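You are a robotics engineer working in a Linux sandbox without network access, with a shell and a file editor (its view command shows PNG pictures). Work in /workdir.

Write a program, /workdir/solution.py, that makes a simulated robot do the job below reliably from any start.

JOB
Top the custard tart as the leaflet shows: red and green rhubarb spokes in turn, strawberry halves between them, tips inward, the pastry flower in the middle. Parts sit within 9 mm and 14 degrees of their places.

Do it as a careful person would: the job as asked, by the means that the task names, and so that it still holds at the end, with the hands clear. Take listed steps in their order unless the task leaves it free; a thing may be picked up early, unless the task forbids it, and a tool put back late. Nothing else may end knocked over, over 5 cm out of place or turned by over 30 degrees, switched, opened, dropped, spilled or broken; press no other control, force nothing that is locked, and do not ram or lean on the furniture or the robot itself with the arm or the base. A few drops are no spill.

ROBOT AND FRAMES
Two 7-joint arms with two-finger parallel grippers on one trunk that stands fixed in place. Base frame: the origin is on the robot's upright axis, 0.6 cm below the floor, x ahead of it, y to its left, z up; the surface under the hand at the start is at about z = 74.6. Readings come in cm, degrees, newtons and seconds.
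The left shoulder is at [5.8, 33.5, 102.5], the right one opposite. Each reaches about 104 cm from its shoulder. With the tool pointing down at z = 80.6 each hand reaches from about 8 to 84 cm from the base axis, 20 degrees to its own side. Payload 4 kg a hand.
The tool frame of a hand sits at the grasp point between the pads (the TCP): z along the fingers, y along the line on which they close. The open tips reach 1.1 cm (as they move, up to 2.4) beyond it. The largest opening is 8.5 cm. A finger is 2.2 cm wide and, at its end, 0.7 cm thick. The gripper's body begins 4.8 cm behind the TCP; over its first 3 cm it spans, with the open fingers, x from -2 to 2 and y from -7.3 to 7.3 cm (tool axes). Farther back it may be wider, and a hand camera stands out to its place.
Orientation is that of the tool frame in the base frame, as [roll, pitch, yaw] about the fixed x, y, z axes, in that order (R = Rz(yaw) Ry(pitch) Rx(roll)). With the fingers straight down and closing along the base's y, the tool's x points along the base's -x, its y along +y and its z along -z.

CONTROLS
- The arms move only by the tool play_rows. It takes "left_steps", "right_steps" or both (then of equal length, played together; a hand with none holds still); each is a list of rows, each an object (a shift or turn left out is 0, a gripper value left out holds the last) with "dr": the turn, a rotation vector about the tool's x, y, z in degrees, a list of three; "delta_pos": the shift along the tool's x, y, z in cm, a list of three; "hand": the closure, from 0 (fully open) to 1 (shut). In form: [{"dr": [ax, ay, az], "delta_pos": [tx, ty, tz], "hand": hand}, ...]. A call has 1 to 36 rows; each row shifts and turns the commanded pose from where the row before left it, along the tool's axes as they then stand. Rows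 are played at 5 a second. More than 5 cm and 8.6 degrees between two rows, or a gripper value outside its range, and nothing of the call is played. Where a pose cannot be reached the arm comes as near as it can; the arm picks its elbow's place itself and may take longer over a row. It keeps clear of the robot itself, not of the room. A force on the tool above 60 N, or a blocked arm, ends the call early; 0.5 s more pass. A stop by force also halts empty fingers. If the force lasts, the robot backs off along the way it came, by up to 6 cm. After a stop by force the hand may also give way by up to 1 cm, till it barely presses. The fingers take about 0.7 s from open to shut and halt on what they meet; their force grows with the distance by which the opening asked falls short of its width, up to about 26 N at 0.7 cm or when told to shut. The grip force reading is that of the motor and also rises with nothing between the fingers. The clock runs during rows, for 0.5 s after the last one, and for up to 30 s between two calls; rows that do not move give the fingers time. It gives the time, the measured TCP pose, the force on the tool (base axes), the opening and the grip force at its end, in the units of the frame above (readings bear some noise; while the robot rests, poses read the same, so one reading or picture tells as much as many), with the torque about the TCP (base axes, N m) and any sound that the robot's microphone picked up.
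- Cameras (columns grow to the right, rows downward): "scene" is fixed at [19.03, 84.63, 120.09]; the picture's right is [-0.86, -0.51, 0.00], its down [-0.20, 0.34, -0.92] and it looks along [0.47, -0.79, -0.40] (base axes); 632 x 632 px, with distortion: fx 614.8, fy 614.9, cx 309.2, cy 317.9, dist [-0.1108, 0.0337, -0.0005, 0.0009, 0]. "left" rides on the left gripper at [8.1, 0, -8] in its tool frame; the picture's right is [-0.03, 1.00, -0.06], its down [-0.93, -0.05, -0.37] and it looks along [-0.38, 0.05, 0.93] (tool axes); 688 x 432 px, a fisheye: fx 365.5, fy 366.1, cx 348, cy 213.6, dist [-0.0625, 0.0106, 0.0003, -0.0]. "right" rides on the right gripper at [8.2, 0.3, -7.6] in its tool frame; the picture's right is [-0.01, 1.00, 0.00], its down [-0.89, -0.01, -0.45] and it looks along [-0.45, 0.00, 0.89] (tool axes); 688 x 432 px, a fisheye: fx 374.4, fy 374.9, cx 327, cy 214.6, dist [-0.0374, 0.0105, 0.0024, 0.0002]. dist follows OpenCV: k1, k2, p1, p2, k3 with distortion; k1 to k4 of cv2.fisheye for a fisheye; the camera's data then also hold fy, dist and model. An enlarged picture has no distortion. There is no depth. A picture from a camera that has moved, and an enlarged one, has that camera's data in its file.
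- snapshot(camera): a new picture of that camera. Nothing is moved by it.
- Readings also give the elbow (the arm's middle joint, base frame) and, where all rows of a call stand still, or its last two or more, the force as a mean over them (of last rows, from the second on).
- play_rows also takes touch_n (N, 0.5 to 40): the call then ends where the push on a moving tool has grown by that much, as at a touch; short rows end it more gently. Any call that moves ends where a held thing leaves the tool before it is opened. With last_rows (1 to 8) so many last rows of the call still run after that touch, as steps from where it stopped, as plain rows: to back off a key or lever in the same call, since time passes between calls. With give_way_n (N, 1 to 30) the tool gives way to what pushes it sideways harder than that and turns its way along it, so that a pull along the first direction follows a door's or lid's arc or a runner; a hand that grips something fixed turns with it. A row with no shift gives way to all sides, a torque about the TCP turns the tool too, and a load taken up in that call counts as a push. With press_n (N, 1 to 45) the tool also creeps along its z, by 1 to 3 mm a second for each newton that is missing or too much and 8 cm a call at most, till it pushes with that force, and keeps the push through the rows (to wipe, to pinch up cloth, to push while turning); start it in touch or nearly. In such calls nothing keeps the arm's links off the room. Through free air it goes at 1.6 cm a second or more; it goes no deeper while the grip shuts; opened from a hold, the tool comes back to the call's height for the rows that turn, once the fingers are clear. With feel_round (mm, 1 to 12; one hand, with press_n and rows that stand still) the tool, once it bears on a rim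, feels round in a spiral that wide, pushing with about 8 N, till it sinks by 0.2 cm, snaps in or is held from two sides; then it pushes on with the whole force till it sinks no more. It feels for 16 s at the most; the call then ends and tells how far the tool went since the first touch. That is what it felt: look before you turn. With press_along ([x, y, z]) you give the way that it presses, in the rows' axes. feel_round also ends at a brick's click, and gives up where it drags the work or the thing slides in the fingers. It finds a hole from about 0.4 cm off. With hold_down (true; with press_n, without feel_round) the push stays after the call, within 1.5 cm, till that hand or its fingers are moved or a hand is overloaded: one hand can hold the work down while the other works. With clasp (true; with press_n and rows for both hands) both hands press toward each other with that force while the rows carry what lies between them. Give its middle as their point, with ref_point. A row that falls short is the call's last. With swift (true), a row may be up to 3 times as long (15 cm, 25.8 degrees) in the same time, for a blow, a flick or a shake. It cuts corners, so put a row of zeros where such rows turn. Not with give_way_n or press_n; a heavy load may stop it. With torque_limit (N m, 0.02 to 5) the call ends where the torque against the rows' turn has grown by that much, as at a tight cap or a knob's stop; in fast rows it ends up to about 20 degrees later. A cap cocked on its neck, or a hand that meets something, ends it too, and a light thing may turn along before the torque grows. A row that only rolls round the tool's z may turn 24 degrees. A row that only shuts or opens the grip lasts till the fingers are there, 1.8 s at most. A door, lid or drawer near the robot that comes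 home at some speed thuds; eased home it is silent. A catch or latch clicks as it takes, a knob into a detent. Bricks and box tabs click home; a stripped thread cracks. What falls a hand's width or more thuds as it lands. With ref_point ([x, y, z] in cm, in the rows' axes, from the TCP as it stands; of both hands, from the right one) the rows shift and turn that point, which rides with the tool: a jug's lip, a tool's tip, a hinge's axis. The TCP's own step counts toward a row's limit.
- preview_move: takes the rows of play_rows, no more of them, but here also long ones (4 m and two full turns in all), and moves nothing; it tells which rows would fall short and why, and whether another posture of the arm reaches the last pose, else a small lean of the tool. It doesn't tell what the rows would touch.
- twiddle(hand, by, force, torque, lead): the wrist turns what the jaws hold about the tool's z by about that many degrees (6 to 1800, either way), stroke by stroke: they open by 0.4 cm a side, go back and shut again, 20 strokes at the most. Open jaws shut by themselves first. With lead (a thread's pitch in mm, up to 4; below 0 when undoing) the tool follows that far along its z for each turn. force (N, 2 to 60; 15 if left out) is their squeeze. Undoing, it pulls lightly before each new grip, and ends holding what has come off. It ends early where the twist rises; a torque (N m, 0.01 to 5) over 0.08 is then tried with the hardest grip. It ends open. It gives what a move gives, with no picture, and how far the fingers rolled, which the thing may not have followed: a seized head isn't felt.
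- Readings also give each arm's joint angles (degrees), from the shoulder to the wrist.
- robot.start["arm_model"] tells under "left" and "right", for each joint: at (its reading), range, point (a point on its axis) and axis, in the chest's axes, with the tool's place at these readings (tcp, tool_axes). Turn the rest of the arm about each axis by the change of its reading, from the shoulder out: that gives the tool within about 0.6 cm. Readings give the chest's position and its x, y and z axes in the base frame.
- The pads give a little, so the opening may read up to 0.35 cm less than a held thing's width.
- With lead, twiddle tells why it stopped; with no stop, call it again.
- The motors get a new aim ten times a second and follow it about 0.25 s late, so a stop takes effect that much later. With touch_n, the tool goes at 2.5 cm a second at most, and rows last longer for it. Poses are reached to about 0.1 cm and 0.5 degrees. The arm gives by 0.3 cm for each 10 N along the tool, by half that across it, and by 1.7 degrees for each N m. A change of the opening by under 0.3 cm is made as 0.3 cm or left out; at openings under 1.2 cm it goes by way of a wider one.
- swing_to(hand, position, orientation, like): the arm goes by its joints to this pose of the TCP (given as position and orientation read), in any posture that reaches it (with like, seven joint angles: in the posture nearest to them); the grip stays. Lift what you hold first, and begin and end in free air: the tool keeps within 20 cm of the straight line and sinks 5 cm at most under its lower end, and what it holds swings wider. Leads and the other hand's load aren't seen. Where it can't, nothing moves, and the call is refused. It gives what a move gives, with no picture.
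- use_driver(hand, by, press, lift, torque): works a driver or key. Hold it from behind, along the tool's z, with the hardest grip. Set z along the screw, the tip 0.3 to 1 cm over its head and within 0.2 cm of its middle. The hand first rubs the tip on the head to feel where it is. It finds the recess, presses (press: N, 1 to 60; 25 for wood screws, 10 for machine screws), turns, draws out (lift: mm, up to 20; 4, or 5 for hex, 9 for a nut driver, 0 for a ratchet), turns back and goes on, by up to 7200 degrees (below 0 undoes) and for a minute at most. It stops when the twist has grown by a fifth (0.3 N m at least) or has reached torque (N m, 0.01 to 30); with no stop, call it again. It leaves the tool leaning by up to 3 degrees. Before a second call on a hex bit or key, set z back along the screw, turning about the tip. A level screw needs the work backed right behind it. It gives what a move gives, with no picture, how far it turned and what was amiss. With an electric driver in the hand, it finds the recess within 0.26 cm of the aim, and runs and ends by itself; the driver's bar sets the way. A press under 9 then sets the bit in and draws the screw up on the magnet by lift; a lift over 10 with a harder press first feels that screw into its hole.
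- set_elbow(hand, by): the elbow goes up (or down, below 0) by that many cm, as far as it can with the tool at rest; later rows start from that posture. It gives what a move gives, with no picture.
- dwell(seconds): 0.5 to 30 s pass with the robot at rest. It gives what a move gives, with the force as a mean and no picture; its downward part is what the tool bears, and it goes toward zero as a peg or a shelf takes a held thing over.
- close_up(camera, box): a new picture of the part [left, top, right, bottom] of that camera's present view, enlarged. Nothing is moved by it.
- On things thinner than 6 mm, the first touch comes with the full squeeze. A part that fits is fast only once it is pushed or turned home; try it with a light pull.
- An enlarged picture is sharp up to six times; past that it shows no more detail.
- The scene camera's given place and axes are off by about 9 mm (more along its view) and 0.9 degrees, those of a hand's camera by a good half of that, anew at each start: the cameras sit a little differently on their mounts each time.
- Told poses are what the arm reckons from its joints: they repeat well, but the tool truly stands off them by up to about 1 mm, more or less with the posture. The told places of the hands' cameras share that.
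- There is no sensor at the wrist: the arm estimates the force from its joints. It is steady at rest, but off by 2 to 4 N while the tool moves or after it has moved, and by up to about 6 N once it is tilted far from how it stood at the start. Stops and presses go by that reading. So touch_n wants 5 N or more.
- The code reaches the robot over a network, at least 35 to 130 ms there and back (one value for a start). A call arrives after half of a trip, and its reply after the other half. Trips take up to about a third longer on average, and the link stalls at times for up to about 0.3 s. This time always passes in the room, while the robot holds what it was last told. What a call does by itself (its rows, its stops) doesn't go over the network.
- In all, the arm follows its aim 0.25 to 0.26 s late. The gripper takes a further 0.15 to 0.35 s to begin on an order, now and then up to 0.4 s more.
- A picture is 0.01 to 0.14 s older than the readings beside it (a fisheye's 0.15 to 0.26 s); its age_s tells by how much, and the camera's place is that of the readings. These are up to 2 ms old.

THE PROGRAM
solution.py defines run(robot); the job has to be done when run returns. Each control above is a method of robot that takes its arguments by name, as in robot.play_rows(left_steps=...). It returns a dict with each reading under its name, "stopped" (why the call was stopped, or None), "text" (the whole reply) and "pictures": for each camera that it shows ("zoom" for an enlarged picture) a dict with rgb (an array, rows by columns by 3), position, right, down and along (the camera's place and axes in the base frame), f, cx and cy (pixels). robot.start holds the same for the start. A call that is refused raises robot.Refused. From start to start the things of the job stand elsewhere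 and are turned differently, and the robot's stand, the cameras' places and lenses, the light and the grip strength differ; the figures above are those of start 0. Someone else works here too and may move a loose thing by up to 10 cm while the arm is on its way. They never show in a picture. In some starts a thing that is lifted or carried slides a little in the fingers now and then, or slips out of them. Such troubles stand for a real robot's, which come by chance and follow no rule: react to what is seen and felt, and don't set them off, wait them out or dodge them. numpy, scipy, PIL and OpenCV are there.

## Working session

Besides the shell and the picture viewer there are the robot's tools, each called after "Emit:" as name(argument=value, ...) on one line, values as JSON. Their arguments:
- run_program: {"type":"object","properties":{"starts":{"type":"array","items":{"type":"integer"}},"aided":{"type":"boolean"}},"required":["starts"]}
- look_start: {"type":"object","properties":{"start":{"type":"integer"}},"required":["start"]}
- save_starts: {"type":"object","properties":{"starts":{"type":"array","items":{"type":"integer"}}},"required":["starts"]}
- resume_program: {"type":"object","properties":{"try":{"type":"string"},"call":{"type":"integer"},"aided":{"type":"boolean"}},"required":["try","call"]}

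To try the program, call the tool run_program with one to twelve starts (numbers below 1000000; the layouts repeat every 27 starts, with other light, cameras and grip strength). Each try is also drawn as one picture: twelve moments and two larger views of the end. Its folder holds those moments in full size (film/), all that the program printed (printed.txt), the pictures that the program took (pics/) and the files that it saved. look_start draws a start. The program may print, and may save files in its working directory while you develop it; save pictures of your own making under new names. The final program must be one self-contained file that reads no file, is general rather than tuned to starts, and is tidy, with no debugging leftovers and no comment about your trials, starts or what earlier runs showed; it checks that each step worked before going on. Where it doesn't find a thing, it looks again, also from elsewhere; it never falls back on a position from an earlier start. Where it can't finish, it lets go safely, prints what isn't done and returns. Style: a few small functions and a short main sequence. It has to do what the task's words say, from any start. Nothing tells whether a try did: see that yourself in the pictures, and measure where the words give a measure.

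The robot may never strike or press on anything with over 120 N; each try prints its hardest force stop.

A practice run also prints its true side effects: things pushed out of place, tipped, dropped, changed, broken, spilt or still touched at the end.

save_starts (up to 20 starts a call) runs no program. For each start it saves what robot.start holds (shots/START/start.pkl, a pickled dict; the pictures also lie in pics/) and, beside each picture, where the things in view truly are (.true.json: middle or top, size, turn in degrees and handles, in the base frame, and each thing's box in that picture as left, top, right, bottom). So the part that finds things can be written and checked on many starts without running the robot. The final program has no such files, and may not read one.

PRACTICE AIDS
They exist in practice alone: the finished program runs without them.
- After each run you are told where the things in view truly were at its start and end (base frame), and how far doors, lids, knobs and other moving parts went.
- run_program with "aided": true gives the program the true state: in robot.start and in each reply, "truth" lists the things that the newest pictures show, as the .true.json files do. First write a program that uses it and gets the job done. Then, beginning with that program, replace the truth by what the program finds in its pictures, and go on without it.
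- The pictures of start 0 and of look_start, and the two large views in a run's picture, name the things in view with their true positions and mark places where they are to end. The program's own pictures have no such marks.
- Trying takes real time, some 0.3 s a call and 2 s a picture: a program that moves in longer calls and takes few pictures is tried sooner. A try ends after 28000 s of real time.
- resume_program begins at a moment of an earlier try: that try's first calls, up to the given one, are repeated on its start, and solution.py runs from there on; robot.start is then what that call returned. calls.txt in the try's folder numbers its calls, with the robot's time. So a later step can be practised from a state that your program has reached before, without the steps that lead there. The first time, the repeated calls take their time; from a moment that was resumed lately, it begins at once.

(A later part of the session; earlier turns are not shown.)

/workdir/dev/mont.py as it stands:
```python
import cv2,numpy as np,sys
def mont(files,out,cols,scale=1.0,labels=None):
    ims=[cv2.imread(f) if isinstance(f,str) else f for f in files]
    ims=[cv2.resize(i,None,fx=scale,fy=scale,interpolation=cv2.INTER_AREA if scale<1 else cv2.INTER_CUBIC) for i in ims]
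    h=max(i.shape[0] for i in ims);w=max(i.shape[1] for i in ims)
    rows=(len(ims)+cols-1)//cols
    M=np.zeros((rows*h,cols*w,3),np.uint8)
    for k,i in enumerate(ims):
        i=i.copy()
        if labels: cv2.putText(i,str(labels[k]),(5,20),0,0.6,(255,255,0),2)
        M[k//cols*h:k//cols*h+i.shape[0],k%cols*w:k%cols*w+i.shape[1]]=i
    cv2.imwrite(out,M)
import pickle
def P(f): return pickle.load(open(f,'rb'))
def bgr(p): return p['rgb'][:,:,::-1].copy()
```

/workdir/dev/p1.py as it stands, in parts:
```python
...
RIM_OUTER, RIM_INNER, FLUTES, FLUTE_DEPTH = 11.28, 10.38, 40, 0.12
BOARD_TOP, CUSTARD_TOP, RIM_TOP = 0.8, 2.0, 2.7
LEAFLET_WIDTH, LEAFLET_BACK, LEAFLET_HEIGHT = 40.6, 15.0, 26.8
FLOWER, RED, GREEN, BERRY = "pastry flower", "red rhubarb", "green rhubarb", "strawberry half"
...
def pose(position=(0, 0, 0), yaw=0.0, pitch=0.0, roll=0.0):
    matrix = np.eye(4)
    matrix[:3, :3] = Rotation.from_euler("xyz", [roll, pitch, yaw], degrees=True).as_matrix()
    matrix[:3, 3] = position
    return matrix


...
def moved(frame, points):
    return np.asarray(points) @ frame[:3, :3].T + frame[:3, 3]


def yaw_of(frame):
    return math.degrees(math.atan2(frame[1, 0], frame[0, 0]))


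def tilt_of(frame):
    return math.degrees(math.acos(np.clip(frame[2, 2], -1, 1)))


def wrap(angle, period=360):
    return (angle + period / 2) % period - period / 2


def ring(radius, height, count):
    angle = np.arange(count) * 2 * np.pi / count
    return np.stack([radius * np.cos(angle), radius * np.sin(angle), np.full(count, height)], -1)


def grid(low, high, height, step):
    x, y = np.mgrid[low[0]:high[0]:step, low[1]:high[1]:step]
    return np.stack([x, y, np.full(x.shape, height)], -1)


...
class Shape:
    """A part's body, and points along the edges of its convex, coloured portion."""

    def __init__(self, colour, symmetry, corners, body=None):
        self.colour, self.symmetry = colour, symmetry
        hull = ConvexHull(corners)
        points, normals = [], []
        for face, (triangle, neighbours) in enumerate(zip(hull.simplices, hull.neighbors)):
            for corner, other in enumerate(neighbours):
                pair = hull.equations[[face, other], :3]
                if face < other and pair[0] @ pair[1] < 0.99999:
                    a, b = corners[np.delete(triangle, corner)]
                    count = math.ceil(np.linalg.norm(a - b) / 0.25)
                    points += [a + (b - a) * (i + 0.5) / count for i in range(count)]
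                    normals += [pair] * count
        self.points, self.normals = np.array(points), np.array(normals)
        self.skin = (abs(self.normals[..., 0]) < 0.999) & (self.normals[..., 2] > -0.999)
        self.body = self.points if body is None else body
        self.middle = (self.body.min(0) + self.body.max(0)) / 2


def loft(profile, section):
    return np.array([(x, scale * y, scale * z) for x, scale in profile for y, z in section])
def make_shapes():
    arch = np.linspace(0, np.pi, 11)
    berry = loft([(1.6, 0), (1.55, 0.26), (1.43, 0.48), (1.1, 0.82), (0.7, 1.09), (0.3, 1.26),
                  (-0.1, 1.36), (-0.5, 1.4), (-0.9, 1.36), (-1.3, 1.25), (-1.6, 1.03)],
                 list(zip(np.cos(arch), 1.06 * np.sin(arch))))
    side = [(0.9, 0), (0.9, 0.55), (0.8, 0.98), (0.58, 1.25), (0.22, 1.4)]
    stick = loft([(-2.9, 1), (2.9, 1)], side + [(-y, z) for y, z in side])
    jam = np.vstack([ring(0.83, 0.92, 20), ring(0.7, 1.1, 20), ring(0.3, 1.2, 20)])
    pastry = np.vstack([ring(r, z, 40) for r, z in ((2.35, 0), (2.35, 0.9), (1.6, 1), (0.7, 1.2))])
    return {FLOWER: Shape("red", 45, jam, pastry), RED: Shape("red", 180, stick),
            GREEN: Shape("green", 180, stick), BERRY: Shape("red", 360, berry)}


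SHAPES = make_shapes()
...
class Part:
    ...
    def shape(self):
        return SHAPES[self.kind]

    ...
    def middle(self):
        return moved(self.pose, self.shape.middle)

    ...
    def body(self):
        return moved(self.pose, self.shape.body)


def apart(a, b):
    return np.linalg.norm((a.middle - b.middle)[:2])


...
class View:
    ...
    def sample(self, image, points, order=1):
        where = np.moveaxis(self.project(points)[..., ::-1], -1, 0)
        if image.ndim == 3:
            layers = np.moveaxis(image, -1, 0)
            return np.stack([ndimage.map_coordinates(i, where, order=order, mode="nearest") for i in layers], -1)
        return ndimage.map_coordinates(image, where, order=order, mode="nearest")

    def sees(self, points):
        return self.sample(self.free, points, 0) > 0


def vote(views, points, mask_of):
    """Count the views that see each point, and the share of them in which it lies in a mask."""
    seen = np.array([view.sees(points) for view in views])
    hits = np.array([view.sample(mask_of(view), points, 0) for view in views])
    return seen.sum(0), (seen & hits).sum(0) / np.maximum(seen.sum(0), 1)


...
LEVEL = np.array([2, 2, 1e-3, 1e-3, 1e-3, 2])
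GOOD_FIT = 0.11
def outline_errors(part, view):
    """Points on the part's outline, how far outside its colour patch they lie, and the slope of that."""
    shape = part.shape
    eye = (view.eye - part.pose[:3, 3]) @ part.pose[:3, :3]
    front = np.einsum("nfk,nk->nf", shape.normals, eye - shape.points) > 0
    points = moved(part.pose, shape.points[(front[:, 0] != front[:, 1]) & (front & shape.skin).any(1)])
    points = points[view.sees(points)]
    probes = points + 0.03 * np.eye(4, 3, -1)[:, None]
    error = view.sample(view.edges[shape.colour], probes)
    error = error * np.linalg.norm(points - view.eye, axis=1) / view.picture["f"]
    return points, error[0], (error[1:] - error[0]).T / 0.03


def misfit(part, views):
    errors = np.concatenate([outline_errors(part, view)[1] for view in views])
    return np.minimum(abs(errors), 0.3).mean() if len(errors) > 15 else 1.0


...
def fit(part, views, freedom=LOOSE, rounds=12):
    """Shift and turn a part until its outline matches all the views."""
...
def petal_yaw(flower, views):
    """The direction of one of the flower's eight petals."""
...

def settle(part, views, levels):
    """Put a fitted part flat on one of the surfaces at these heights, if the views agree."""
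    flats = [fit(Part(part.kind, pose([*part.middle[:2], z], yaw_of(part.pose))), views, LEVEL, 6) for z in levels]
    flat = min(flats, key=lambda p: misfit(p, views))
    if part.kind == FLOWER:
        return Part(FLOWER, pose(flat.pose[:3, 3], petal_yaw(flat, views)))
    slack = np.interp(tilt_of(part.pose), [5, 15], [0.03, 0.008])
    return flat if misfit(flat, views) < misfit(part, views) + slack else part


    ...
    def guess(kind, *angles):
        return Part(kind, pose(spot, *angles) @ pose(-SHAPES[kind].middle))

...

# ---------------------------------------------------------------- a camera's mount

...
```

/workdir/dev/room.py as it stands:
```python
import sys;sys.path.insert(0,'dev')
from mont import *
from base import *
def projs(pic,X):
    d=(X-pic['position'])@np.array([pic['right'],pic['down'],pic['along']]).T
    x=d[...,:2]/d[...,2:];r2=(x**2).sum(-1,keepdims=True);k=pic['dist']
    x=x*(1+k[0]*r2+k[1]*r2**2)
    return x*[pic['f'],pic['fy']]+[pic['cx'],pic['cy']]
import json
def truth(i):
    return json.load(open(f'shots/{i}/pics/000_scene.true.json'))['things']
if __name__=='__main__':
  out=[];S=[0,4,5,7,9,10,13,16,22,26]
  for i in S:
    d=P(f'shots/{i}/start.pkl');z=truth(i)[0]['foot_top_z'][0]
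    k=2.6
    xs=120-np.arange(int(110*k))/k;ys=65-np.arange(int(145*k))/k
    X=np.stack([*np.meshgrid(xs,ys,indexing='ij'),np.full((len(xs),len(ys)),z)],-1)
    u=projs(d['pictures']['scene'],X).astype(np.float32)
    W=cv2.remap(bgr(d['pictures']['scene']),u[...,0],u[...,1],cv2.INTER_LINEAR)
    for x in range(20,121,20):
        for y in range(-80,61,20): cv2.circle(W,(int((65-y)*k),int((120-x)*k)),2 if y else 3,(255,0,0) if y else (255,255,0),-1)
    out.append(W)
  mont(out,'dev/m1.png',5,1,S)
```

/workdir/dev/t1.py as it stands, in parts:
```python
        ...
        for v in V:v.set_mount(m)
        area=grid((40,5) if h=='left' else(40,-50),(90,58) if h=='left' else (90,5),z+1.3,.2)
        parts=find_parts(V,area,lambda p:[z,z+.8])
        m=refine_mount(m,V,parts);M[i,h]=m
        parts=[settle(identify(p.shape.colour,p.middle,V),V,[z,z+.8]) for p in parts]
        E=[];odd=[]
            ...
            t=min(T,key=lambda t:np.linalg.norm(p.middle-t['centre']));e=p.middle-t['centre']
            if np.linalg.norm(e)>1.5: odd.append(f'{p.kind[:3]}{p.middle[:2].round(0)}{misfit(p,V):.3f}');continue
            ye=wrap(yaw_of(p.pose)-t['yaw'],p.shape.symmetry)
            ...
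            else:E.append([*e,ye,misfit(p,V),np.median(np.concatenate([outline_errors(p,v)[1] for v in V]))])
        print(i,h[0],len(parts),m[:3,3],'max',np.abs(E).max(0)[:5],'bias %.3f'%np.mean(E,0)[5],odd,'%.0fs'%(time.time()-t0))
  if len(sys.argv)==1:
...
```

```bash
cd /workdir; export OMP_NUM_THREADS=1; python3 - <<'E'
s=open('dev/p1.py').read()
s=s.replace("def __init__(self, colour, symmetry, corners, body=None):\n        self.colour, self.symmetry = colour, symmetry",
 "def __init__(self, colour, symmetry, corners, body=None, toppled=()):\n        self.colour, self.symmetry = colour, symmetry")
s=s.replace("self.skin = (abs(self.normals[..., 0]) < 0.999) & (self.normals[..., 2] > -0.999)","self.skin = abs(self.normals[..., 0]) < 0.999          # cut ends are pale")
s=s.replace("""        self.middle = (self.body.min(0) + self.body.max(0)) / 2
""","""        self.middle = (self.body.min(0) + self.body.max(0)) / 2
        turns = [pose(pitch=pitch, roll=roll) @ pose(-self.middle) for pitch, roll in ((0, 0), *toppled)]
        self.rests = [pose([0, 0, -moved(turn, self.body)[:, 2].min()]) @ turn for turn in turns]
""")
s=s.replace("""    return {FLOWER: Shape("red", 45, jam, pastry), RED: Shape("red", 180, stick),
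            GREEN: Shape("green", 180, stick), BERRY: Shape("red", 360, berry)}""",
"""    rolled = [(0, 97), (0, -97), (0, 180)]
    return {FLOWER: Shape("red", 45, jam, pastry),
            RED: Shape("red", 180, stick, toppled=rolled),
            GREEN: Shape("green", 180, stick, toppled=rolled),
            BERRY: Shape("red", 360, berry, toppled=[(-89.9, 0), (0, 180)])}""")
s=s.replace("""    points = moved(part.pose, shape.points[(front[:, 0] != front[:, 1]) & (front & shape.skin).any(1)])
""","""    on_outline = (front & shape.skin).sum(1) == 1
    if part.kind == BERRY:                                      # its cut end is partly red
        on_outline &= front.sum(1) == 1
    points = moved(part.pose, shape.points[on_outline])
""")
a=s.index("def settle(");b=s.index("# ---------------------------------------------------------------- a camera's")
s=s[:a]+'''def best_fit(guesses, views, freedom, keep=2):
    """Fit all guesses roughly and the likeliest ones finely; a toppled part needs clear evidence."""
    def doubt(part):
        return misfit(part, views) * (1.25 if tilt_of(part.pose) > 60 else 1)

    rough = sorted((fit(guess, views, LEVEL, 5) for guess in guesses), key=doubt)
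    return min((fit(part, views, freedom) for part in rough[:keep]), key=doubt)


def identify(colour, spot, views, levels):
    """The part that best explains a colour patch: resting on a surface at one of the levels, or leaning."""
    guesses = [Part(kind, pose([*spot[:2], np.mean(levels)], yaw)) for kind, shape in SHAPES.items()
               if shape.colour == colour for yaw in range(0, shape.symmetry, 45)]
    first = best_fit(guesses, views, LEVEL, keep=3)
    guesses = [Part(first.kind, pose([*first.middle[:2], z], yaw_of(first.pose)) @ rest)
               for z in levels for rest in first.shape.rests]
    if colour == "red" and first.kind != RED:
        guesses += [Part(BERRY, pose([*first.middle[:2], z], yaw) @ SHAPES[BERRY].rests[1])
                    for z in levels for yaw in range(0, 360, 90)]
    resting = best_fit(guesses, views, LEVEL)
    if resting.kind == FLOWER:
        return Part(FLOWER, pose(resting.pose[:3, 3], petal_yaw(resting, views)))
    leaning = fit(first, views)
    margin = 0.008 if len(levels) > 1 and tilt_of(leaning.pose) > 6 else 0.035
    return leaning if misfit(leaning, views) < misfit(resting, views) - margin else resting


def find_parts(views, area, scene):
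    """All the parts that show on a grid of points."""
    parts = []
    for colour in ("red", "green"):
        seen, share = vote(views, area, lambda view: view.edges[colour] < 1)
        patches = (seen >= min(2, len(views))) & (share > 0.7) & ~scene.behind_leaflet(area)
        while (depth := ndimage.distance_transform_edt(patches)).max() > 1.5:
            spot = area[np.unravel_index((ndimage.uniform_filter(depth, 3) * patches).argmax(), depth.shape)]
            patches &= np.linalg.norm(area - spot, axis=-1) > 1.2
            part = identify(colour, spot, views, scene.levels_at(spot, views))
            if misfit(part, views) < GOOD_FIT and all(apart(part, other) > 1.3 for other in parts):
                parts.append(part)
                patches[patches] = cKDTree(part.body[:, :2]).query(area[patches][:, :2])[0] > 0.6
    return parts


# ---------------------------------------------------------------- finding the tart and the leaflet

WORK_AREA = (36, -54), (94, 62)


def edge_map(view, area):
    """The strength of colour edges on a level grid, as a function of their direction."""
    colours = view.sample(view.log, area)
    along_x, along_y = (ndimage.gaussian_filter(colours, (1, 1, 0), order=o) for o in ((1, 0, 0), (0, 1, 0)))
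    tensor = np.stack([(a * b).sum(-1) for a, b in ((along_x, along_x), (along_x, along_y), (along_y, along_y))])
    return tensor * view.sees(area)


def rough_tart(views, height, step=0.2):
    """The middle of the best circle of the rim's size."""
    area = grid(*WORK_AREA, height, step)
    x, y = np.mgrid[-60:61, -60:61] * step
    radius = np.hypot(x, y) + 1e-6
    band = ((radius > RIM_INNER - 0.3) & (radius < RIM_OUTER + 0.3)) / radius ** 2
    score = 0
    for view in views:
        xx, xy, yy = edge_map(view, area)
        strength = xx + yy + 0.06 ** 2
        score += cv2.filter2D((xx - yy) / strength, -1, band * (x * x - y * y), borderType=cv2.BORDER_CONSTANT)
        score += cv2.filter2D(2 * xy / strength, -1, band * 2 * x * y, borderType=cv2.BORDER_CONSTANT)
    return area[np.unravel_index(score.argmax(), score.shape)]


def fit_rim(views, middle, step=0.06):
    """Match the fluted rim near a guess: its middle, the direction of a crest, and how well it shows."""
    area = grid(middle - 13, middle + 13, middle[2], step)
    angle, radius = np.arange(8 * FLUTES) * 2 * np.pi / (8 * FLUTES), np.arange(9.9, 11.8, 0.08)
    outward = np.stack([np.cos(angle), np.sin(angle)])
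    maps = [edge_map(view, area) for view in views]

    def edge_strength(centre, radii):
        where = ((centre - area[0, 0, :2])[:, None, None] + outward[:, None] * radii) / step
        weights = np.stack([outward[0] ** 2, 2 * outward[0] * outward[1], outward[1] ** 2])
        squares = [sum(ndimage.map_coordinates(layer, where, order=1) * weight
                       for layer, weight in zip(tensor, weights)) for tensor in maps]
        return np.mean([square / (square + 0.04 ** 2) for square in squares])

    def mismatch(guess):
        wave = FLUTE_DEPTH * np.cos(FLUTES * (angle - guess[2] / RIM_OUTER))
        return -edge_strength(guess[:2], np.array([[RIM_INNER], [RIM_OUTER]]) + wave)

    starts = [np.array([middle[0] + x, middle[1] + y, crest]) for x in (-0.2, 0, 0.2) for y in (-0.2, 0, 0.2)
              for crest in (0, 0.45, 0.9, 1.35)]
    start = min(starts, key=mismatch)
    best = minimize(mismatch, start, method="Nelder-Mead",
                    options=dict(initial_simplex=start + 0.1 * np.eye(4, 3, -1), xatol=0.01))
    shown = np.mean([view.sees(ring(RIM_OUTER, 0, 60) + middle) for view in views])
    return best.x[:2], math.degrees(best.x[2] / RIM_OUTER), -best.fun / max(shown, 0.15)


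def find_leaflet(views, table, tart, step=0.25):
    """The middle of the leaflet's foot: a white strip of known length behind the tart, with wood before it."""
    length, best = round(LEAFLET_WIDTH / step), (-np.inf, None)
    for yaw in np.arange(-20, 20.1, 1):
        area = moved(pose([*tart, table], yaw), grid((9, -42), (34, 42), 0, step))
        white = vote(views, area, lambda view: view.grey)[1]
        foot = np.roll(white, -2, 0) - np.roll(white, 2, 0)
        score = 2 * ndimage.uniform_filter1d(foot, length, 1) - ndimage.uniform_filter1d(foot, length + 24, 1)
        score = ndimage.uniform_filter1d(score, 3, 0)[4:-4]
        if score.max() > best[0]:
            best = score.max(), pose(area[4:-4][np.unravel_index(score.argmax(), score.shape)], yaw)
    return best[1]


'''+s[b:]
s=s.replace(", radius = np.arange(8 * FLUTES) * 2 * np.pi / (8 * FLUTES), np.arange(9.9, 11.8, 0.08)"," = np.arange(8 * FLUTES) * 2 * np.pi / (8 * FLUTES)")
s+='''
# ---------------------------------------------------------------- what is known of the table

@dataclass
class Scene:
    table: float
    tart: np.ndarray = None            # on the custard's middle, x along the first red spoke
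    leaflet: np.ndarray = None
    parts: list = field(default_factory=list)

    def from_tart(self, points):
        return np.linalg.norm(np.asarray(points)[..., :2] - self.tart[:2, 3], axis=-1)

    def behind_leaflet(self, points):
        local = moved(np.linalg.inv(self.leaflet), points)
        return (local[..., 0] > 0) & (abs(local[..., 1]) < LEAFLET_WIDTH / 2 + 0.3 * local[..., 0])

    def search_area(self, low, high):
        """A grid that runs through the parts, wherever they lie."""
        area = grid(low, high, self.table + BOARD_TOP + 0.5, 0.2)
        area[self.from_tart(area) < RIM_OUTER, 2] = self.table + CUSTARD_TOP + 0.8
        return area

    def is_board(self, points, views):
        seen, share = vote(views, points, lambda view: view.grey)
        return (seen > 0) & (share > 0.6)

    def levels_at(self, spot, views):
        """The heights of the surfaces on which a part at this spot may rest."""
        if self.from_tart(spot) < RIM_OUTER:
            return [self.table + CUSTARD_TOP]
        around = np.vstack([ring(r, self.table + BOARD_TOP, 24) for r in (2.2, 3.2)]) + [*spot[:2], 0]
        seen, coloured = vote(views, around, lambda view: np.minimum(*view.edges.values()) < 4)
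        bare = around[(seen > 0) & (coloured < 0.3)]
        share = self.is_board(bare, views).mean() if len(bare) > 15 else 0.5
        return [self.table] * int(share < 0.9) + [self.table + BOARD_TOP] * int(share > 0.05)

'''
open('dev/p1.py','w').write(s)
s=open('dev/t1.py').read()
s=s.replace("""        area=grid((40,5) if h=='left' else(40,-50),(90,58) if h=='left' else (90,5),z+1.3,.2)
        parts=find_parts(V,area,lambda p:[z,z+.8])
""","""        c=rough_tart(V,z+RIM_TOP);S=Scene(z,pose([*c[:2],z+2]));S.leaflet=find_leaflet(V,z,c[:2])
        area=S.search_area((40,5) if h=='left' else(40,-50),(90,58) if h=='left' else (90,5))
        parts=find_parts(V,area,S)
""").replace("[settle(identify(p.shape.colour,p.middle,V),V,[z,z+.8]) for p in parts]","find_parts(V,area,S);c2,cr,q=fit_rim(V,c)")
s=s.replace("odd.append(f'{p.kind[:3]}{p.middle[:2].round(0)}{misfit(p,V):.3f}')","odd.append(f'{p.kind[:3]}{yaw_of(p.pose):.0f}')")
s=s.replace(",odd,'%.0fs'",",odd,'tart',c[:2]-T[0]['centre'][:2],c2-T[0]['centre'][:2],'%.1f %.2f'%(wrap(cr-T[0]['yaw'],9),q),'leaf',S.leaflet[:2,3].round(1),round(yaw_of(S.leaflet)),'%.0fs'")
open('dev/t1.py','w').write(s)
E
timeout 570 python3 dev/t1.py | sed -E 's/ +/ /g'
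```

```text
1 l 8 [-0.15 0.45 -0.52] max [0.13 0.12 0.04 2.02 0.07] bias 0.004 [] tart [0.5 0.7] [0.48 0.84] 2.5 0.63 leaf [79.2 -0.8] -3 4s
1 r 9 [ 0.18 -0.05 -0.21] max [0.1 0.12 0.04 2.33 0.06] bias 0.014 ['str99', 'str T0/9 y2', 'pas-22'] tart [0.5 0.1] [0.44 0.11] 0.2 0.57 leaf [79.5 2.7] -2 5s
10 l 8 [ 0.64 0.16 -0.38] max [0.17 0.13 0. 0.83 0.08] bias -0.010 ['str T0/11 y4', 'red T12/10 y-1'] tart [0.3 0.4] [0.33 0.69] 0.8 0.59 leaf [84.9 13. ] 2 4s
10 r 9 [-0.16 0.45 -0.73] max [0.1 0.09 0.04 2.58 0.06] bias -0.017 ['str167', 'pas4'] tart [ 0.5 -0.2] [ 0.42 -0.33] -0.5 0.57 leaf [85.7 3.1] 2 5s
13 l 8 [ 0.21 -0.49 0.75] max [0.08 0.08 0. 0.46 0.08] bias 0.021 [] tart [0.3 0.6] [0.24 0.44] 0.5 0.53 leaf [83.6 15.5] 6 4s
13 r 9 [0.2 0.09 0.27] max [0.07 0.09 0.06 3.06 0.04] bias -0.014 ['str-180', 'pas-11'] tart [ 0.5 -0.4] [-0.14 -0.37] -0.3 0.58 leaf [84.6 7.4] 5 5s
2 l 8 [-0.07 0.5 1.34] max [0.15 0.09 0. 0.38 0.07] bias 0.020 ['red T10/8 y0', 'gre T28/23 y2'] tart [0.2 0.7] [0.12 0.96] -0.0 0.59 leaf [80.5 9.1] 5 4s
2 r 9 [ 0.1 -0.13 0.46] max [0.14 0.04 0.04 2.61 0.05] bias -0.037 ['str161', 'str T0/9 y3', 'pas-6'] tart [ 0.4 -0.1] [ 0.47 -0.19] -0.4 0.54 leaf [81.3 3.4] 4 5s
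22 l 8 [ 0.21 0.04 -0.15] max [0.14 0.14 0. 0.62 0.07] bias -0.007 ['red T14/11 y-0', 'red T35/26 y0'] tart [0.5 0.2] [0.29 0.48] 0.8 0.60 leaf [82.9 7.8] 6 4s
22 r 9 [-0.35 0.24 0.23] max [0.06 0.07 0.04 2.73 0.04] bias -0.018 ['str174', 'pas-10'] tart [ 0.5 -0.2] [ 0.3 -0.44] 1.6 0.59 leaf [83. 5.9] 6 5s
23 l 8 [-0.25 -0.27 -0.78] max [0.11 0.09 0. 1.14 0.1 ] bias 0.031 ['red T0/12 y0', 'gre T9/9 y0'] tart [0.4 0.9] [0.39 0.95] 0.8 0.58 leaf [81.5 -2.7] 0 4s
23 r 9 [0.18 0.22 1.01] max [0.11 0.1 0.04 2.47 0.03] bias 0.001 ['str-28', 'str T34/30 y2', 'pas9'] tart [ 0.6 -0.1] [ 0.52 -0.35] -0.0 0.57 leaf [81.4 -2.9] 0 5s
24 l 8 [0.39 0.27 0.92] max [0.13 0.08 0. 1.2 0.06] bias -0.002 [] tart [0.2 0.5] [0.22 0.93] -0.4 0.64 leaf [80.2 10.2] -1 4s
24 r 9 [ 0.37 -0.02 -0.21] max [0.18 0.12 0.06 6.64 0.07] bias -0.021 ['str T0/7 y5', 'str130', 'pas20'] tart [ 0.4 -0.5] [ 0.41 -0.8 ] 2.2 0.58 leaf [80.6 6.2] -1 5s
26 l 8 [ 0.79 -0.1 -0.58] max [0.19 0.16 0.1 0.44 0.06] bias 0.008 ['red T35/9 y1'] tart [0.3 0.4] [0.11 0.74] 2.1 0.60 leaf [83.2 2.3] 3 4s
26 r 9 [-0.4 0.64 -0.15] max [ 0.31 0.09 0.06 148.36 0.11] bias -0.019 ['str T0/6 y1', 'str T0/6 y5', 'str115', 'str T24/17 y-5', 'pas-1'] tart [0.5 0. ] [ 0.44 -0.1 ] -0.4 0.53 leaf [83.4 0.9] 3 5s
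3 l 8 [ 0.1 -0.56 -0.7 ] max [0.13 0.08 0. 0.45 0.07] bias -0.012 ['red T13/11 y0'] tart [0.3 0.8] [0.22 0.8 ] -0.3 0.61 leaf [85. 1.4] -6 4s
3 r 9 [ 0.22 -0.47 -0.11] max [0.08 0.08 0.06 2.03 0.03] bias -0.000 ['str-100', 'str T20/16 y0', 'pas22'] tart [ 0.7 -0.2] [ 0.55 -0.34] 0.3 0.57 leaf [85.2 0.2] -6 5s
4 l 8 [-0.92 0.01 -0.95] max [0.09 0.07 0. 0.57 0.11] bias 0.014 ['red T12/12 y-0', 'gre T97/97 y-0'] tart [0.3 0.7] [0.04 0.84] -0.4 0.61 leaf [83.4 7.1] 5 4s
4 r 9 [ 0.33 -0.5 -0.79] max [0.12 0.14 0.04 2.49 0.06] bias 0.004 ['str-0', 'pas1'] tart [0.5 0.1] [ 0.57 -0.15] -0.2 0.55 leaf [83.8 4.3] 5 5s
7 l 8 [ 0.17 -0.81 0.71] max [0.08 0.11 0. 0.39 0.07] bias -0.009 [] tart [0.1 1. ] [-0.02 1.06] 0.9 0.59 leaf [84.7 -4.6] 1 4s
7 r 9 [ 0.07 -0.01 0.1 ] max [0.09 0.09 0.06 2.85 0.06] bias -0.053 ['str T0/10 y4', 'str T0/9 y4', 'str-106', 'str T0/10 y3', 'str T0/13 y2', 'str T0/8 y11', 'pas-13'] tart [0.5 0.2] [0.51 0.03] -0.0 0.53 leaf [84.8 -6.4] 1 5s
9 l 8 [ 0.16 -0.64 -0.34] max [0.08 0.08 0. 0.75 0.07] bias -0.002 [] tart [0.3 0.6] [0.19 0.78] 0.7 0.56 leaf [87.6 9.3] 0 4s
9 r 9 [0.46 0.11 0.36] max [0.08 0.1 0.06 2.83 0.04] bias -0.010 ['str-100', 'pas2'] tart [ 0.3 -0.2] [-0.11 -0.25] -0.3 0.55 leaf [87.6 3.3] 1 5s
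```

```bash
cd /workdir && ls dev runs | head -100 && wc -l dev/*.py
```

```text
dev:
base.py
col.py
col2.py
m1.png
m2.png
m3.png
mont.py
mounts.pkl
p1.py
plan.py
room.py
t1.py

runs:
003_start0
004_start0
005_start0
006_start1
006_start10
006_start13
006_start2
006_start22
006_start23
006_start24
006_start26
006_start3
006_start4
006_start7
006_start9
   60 dev/base.py
   22 dev/col.py
   21 dev/col2.py
   15 dev/mont.py
  503 dev/p1.py
   40 dev/plan.py
   24 dev/room.py
   40 dev/t1.py
  725 total
```

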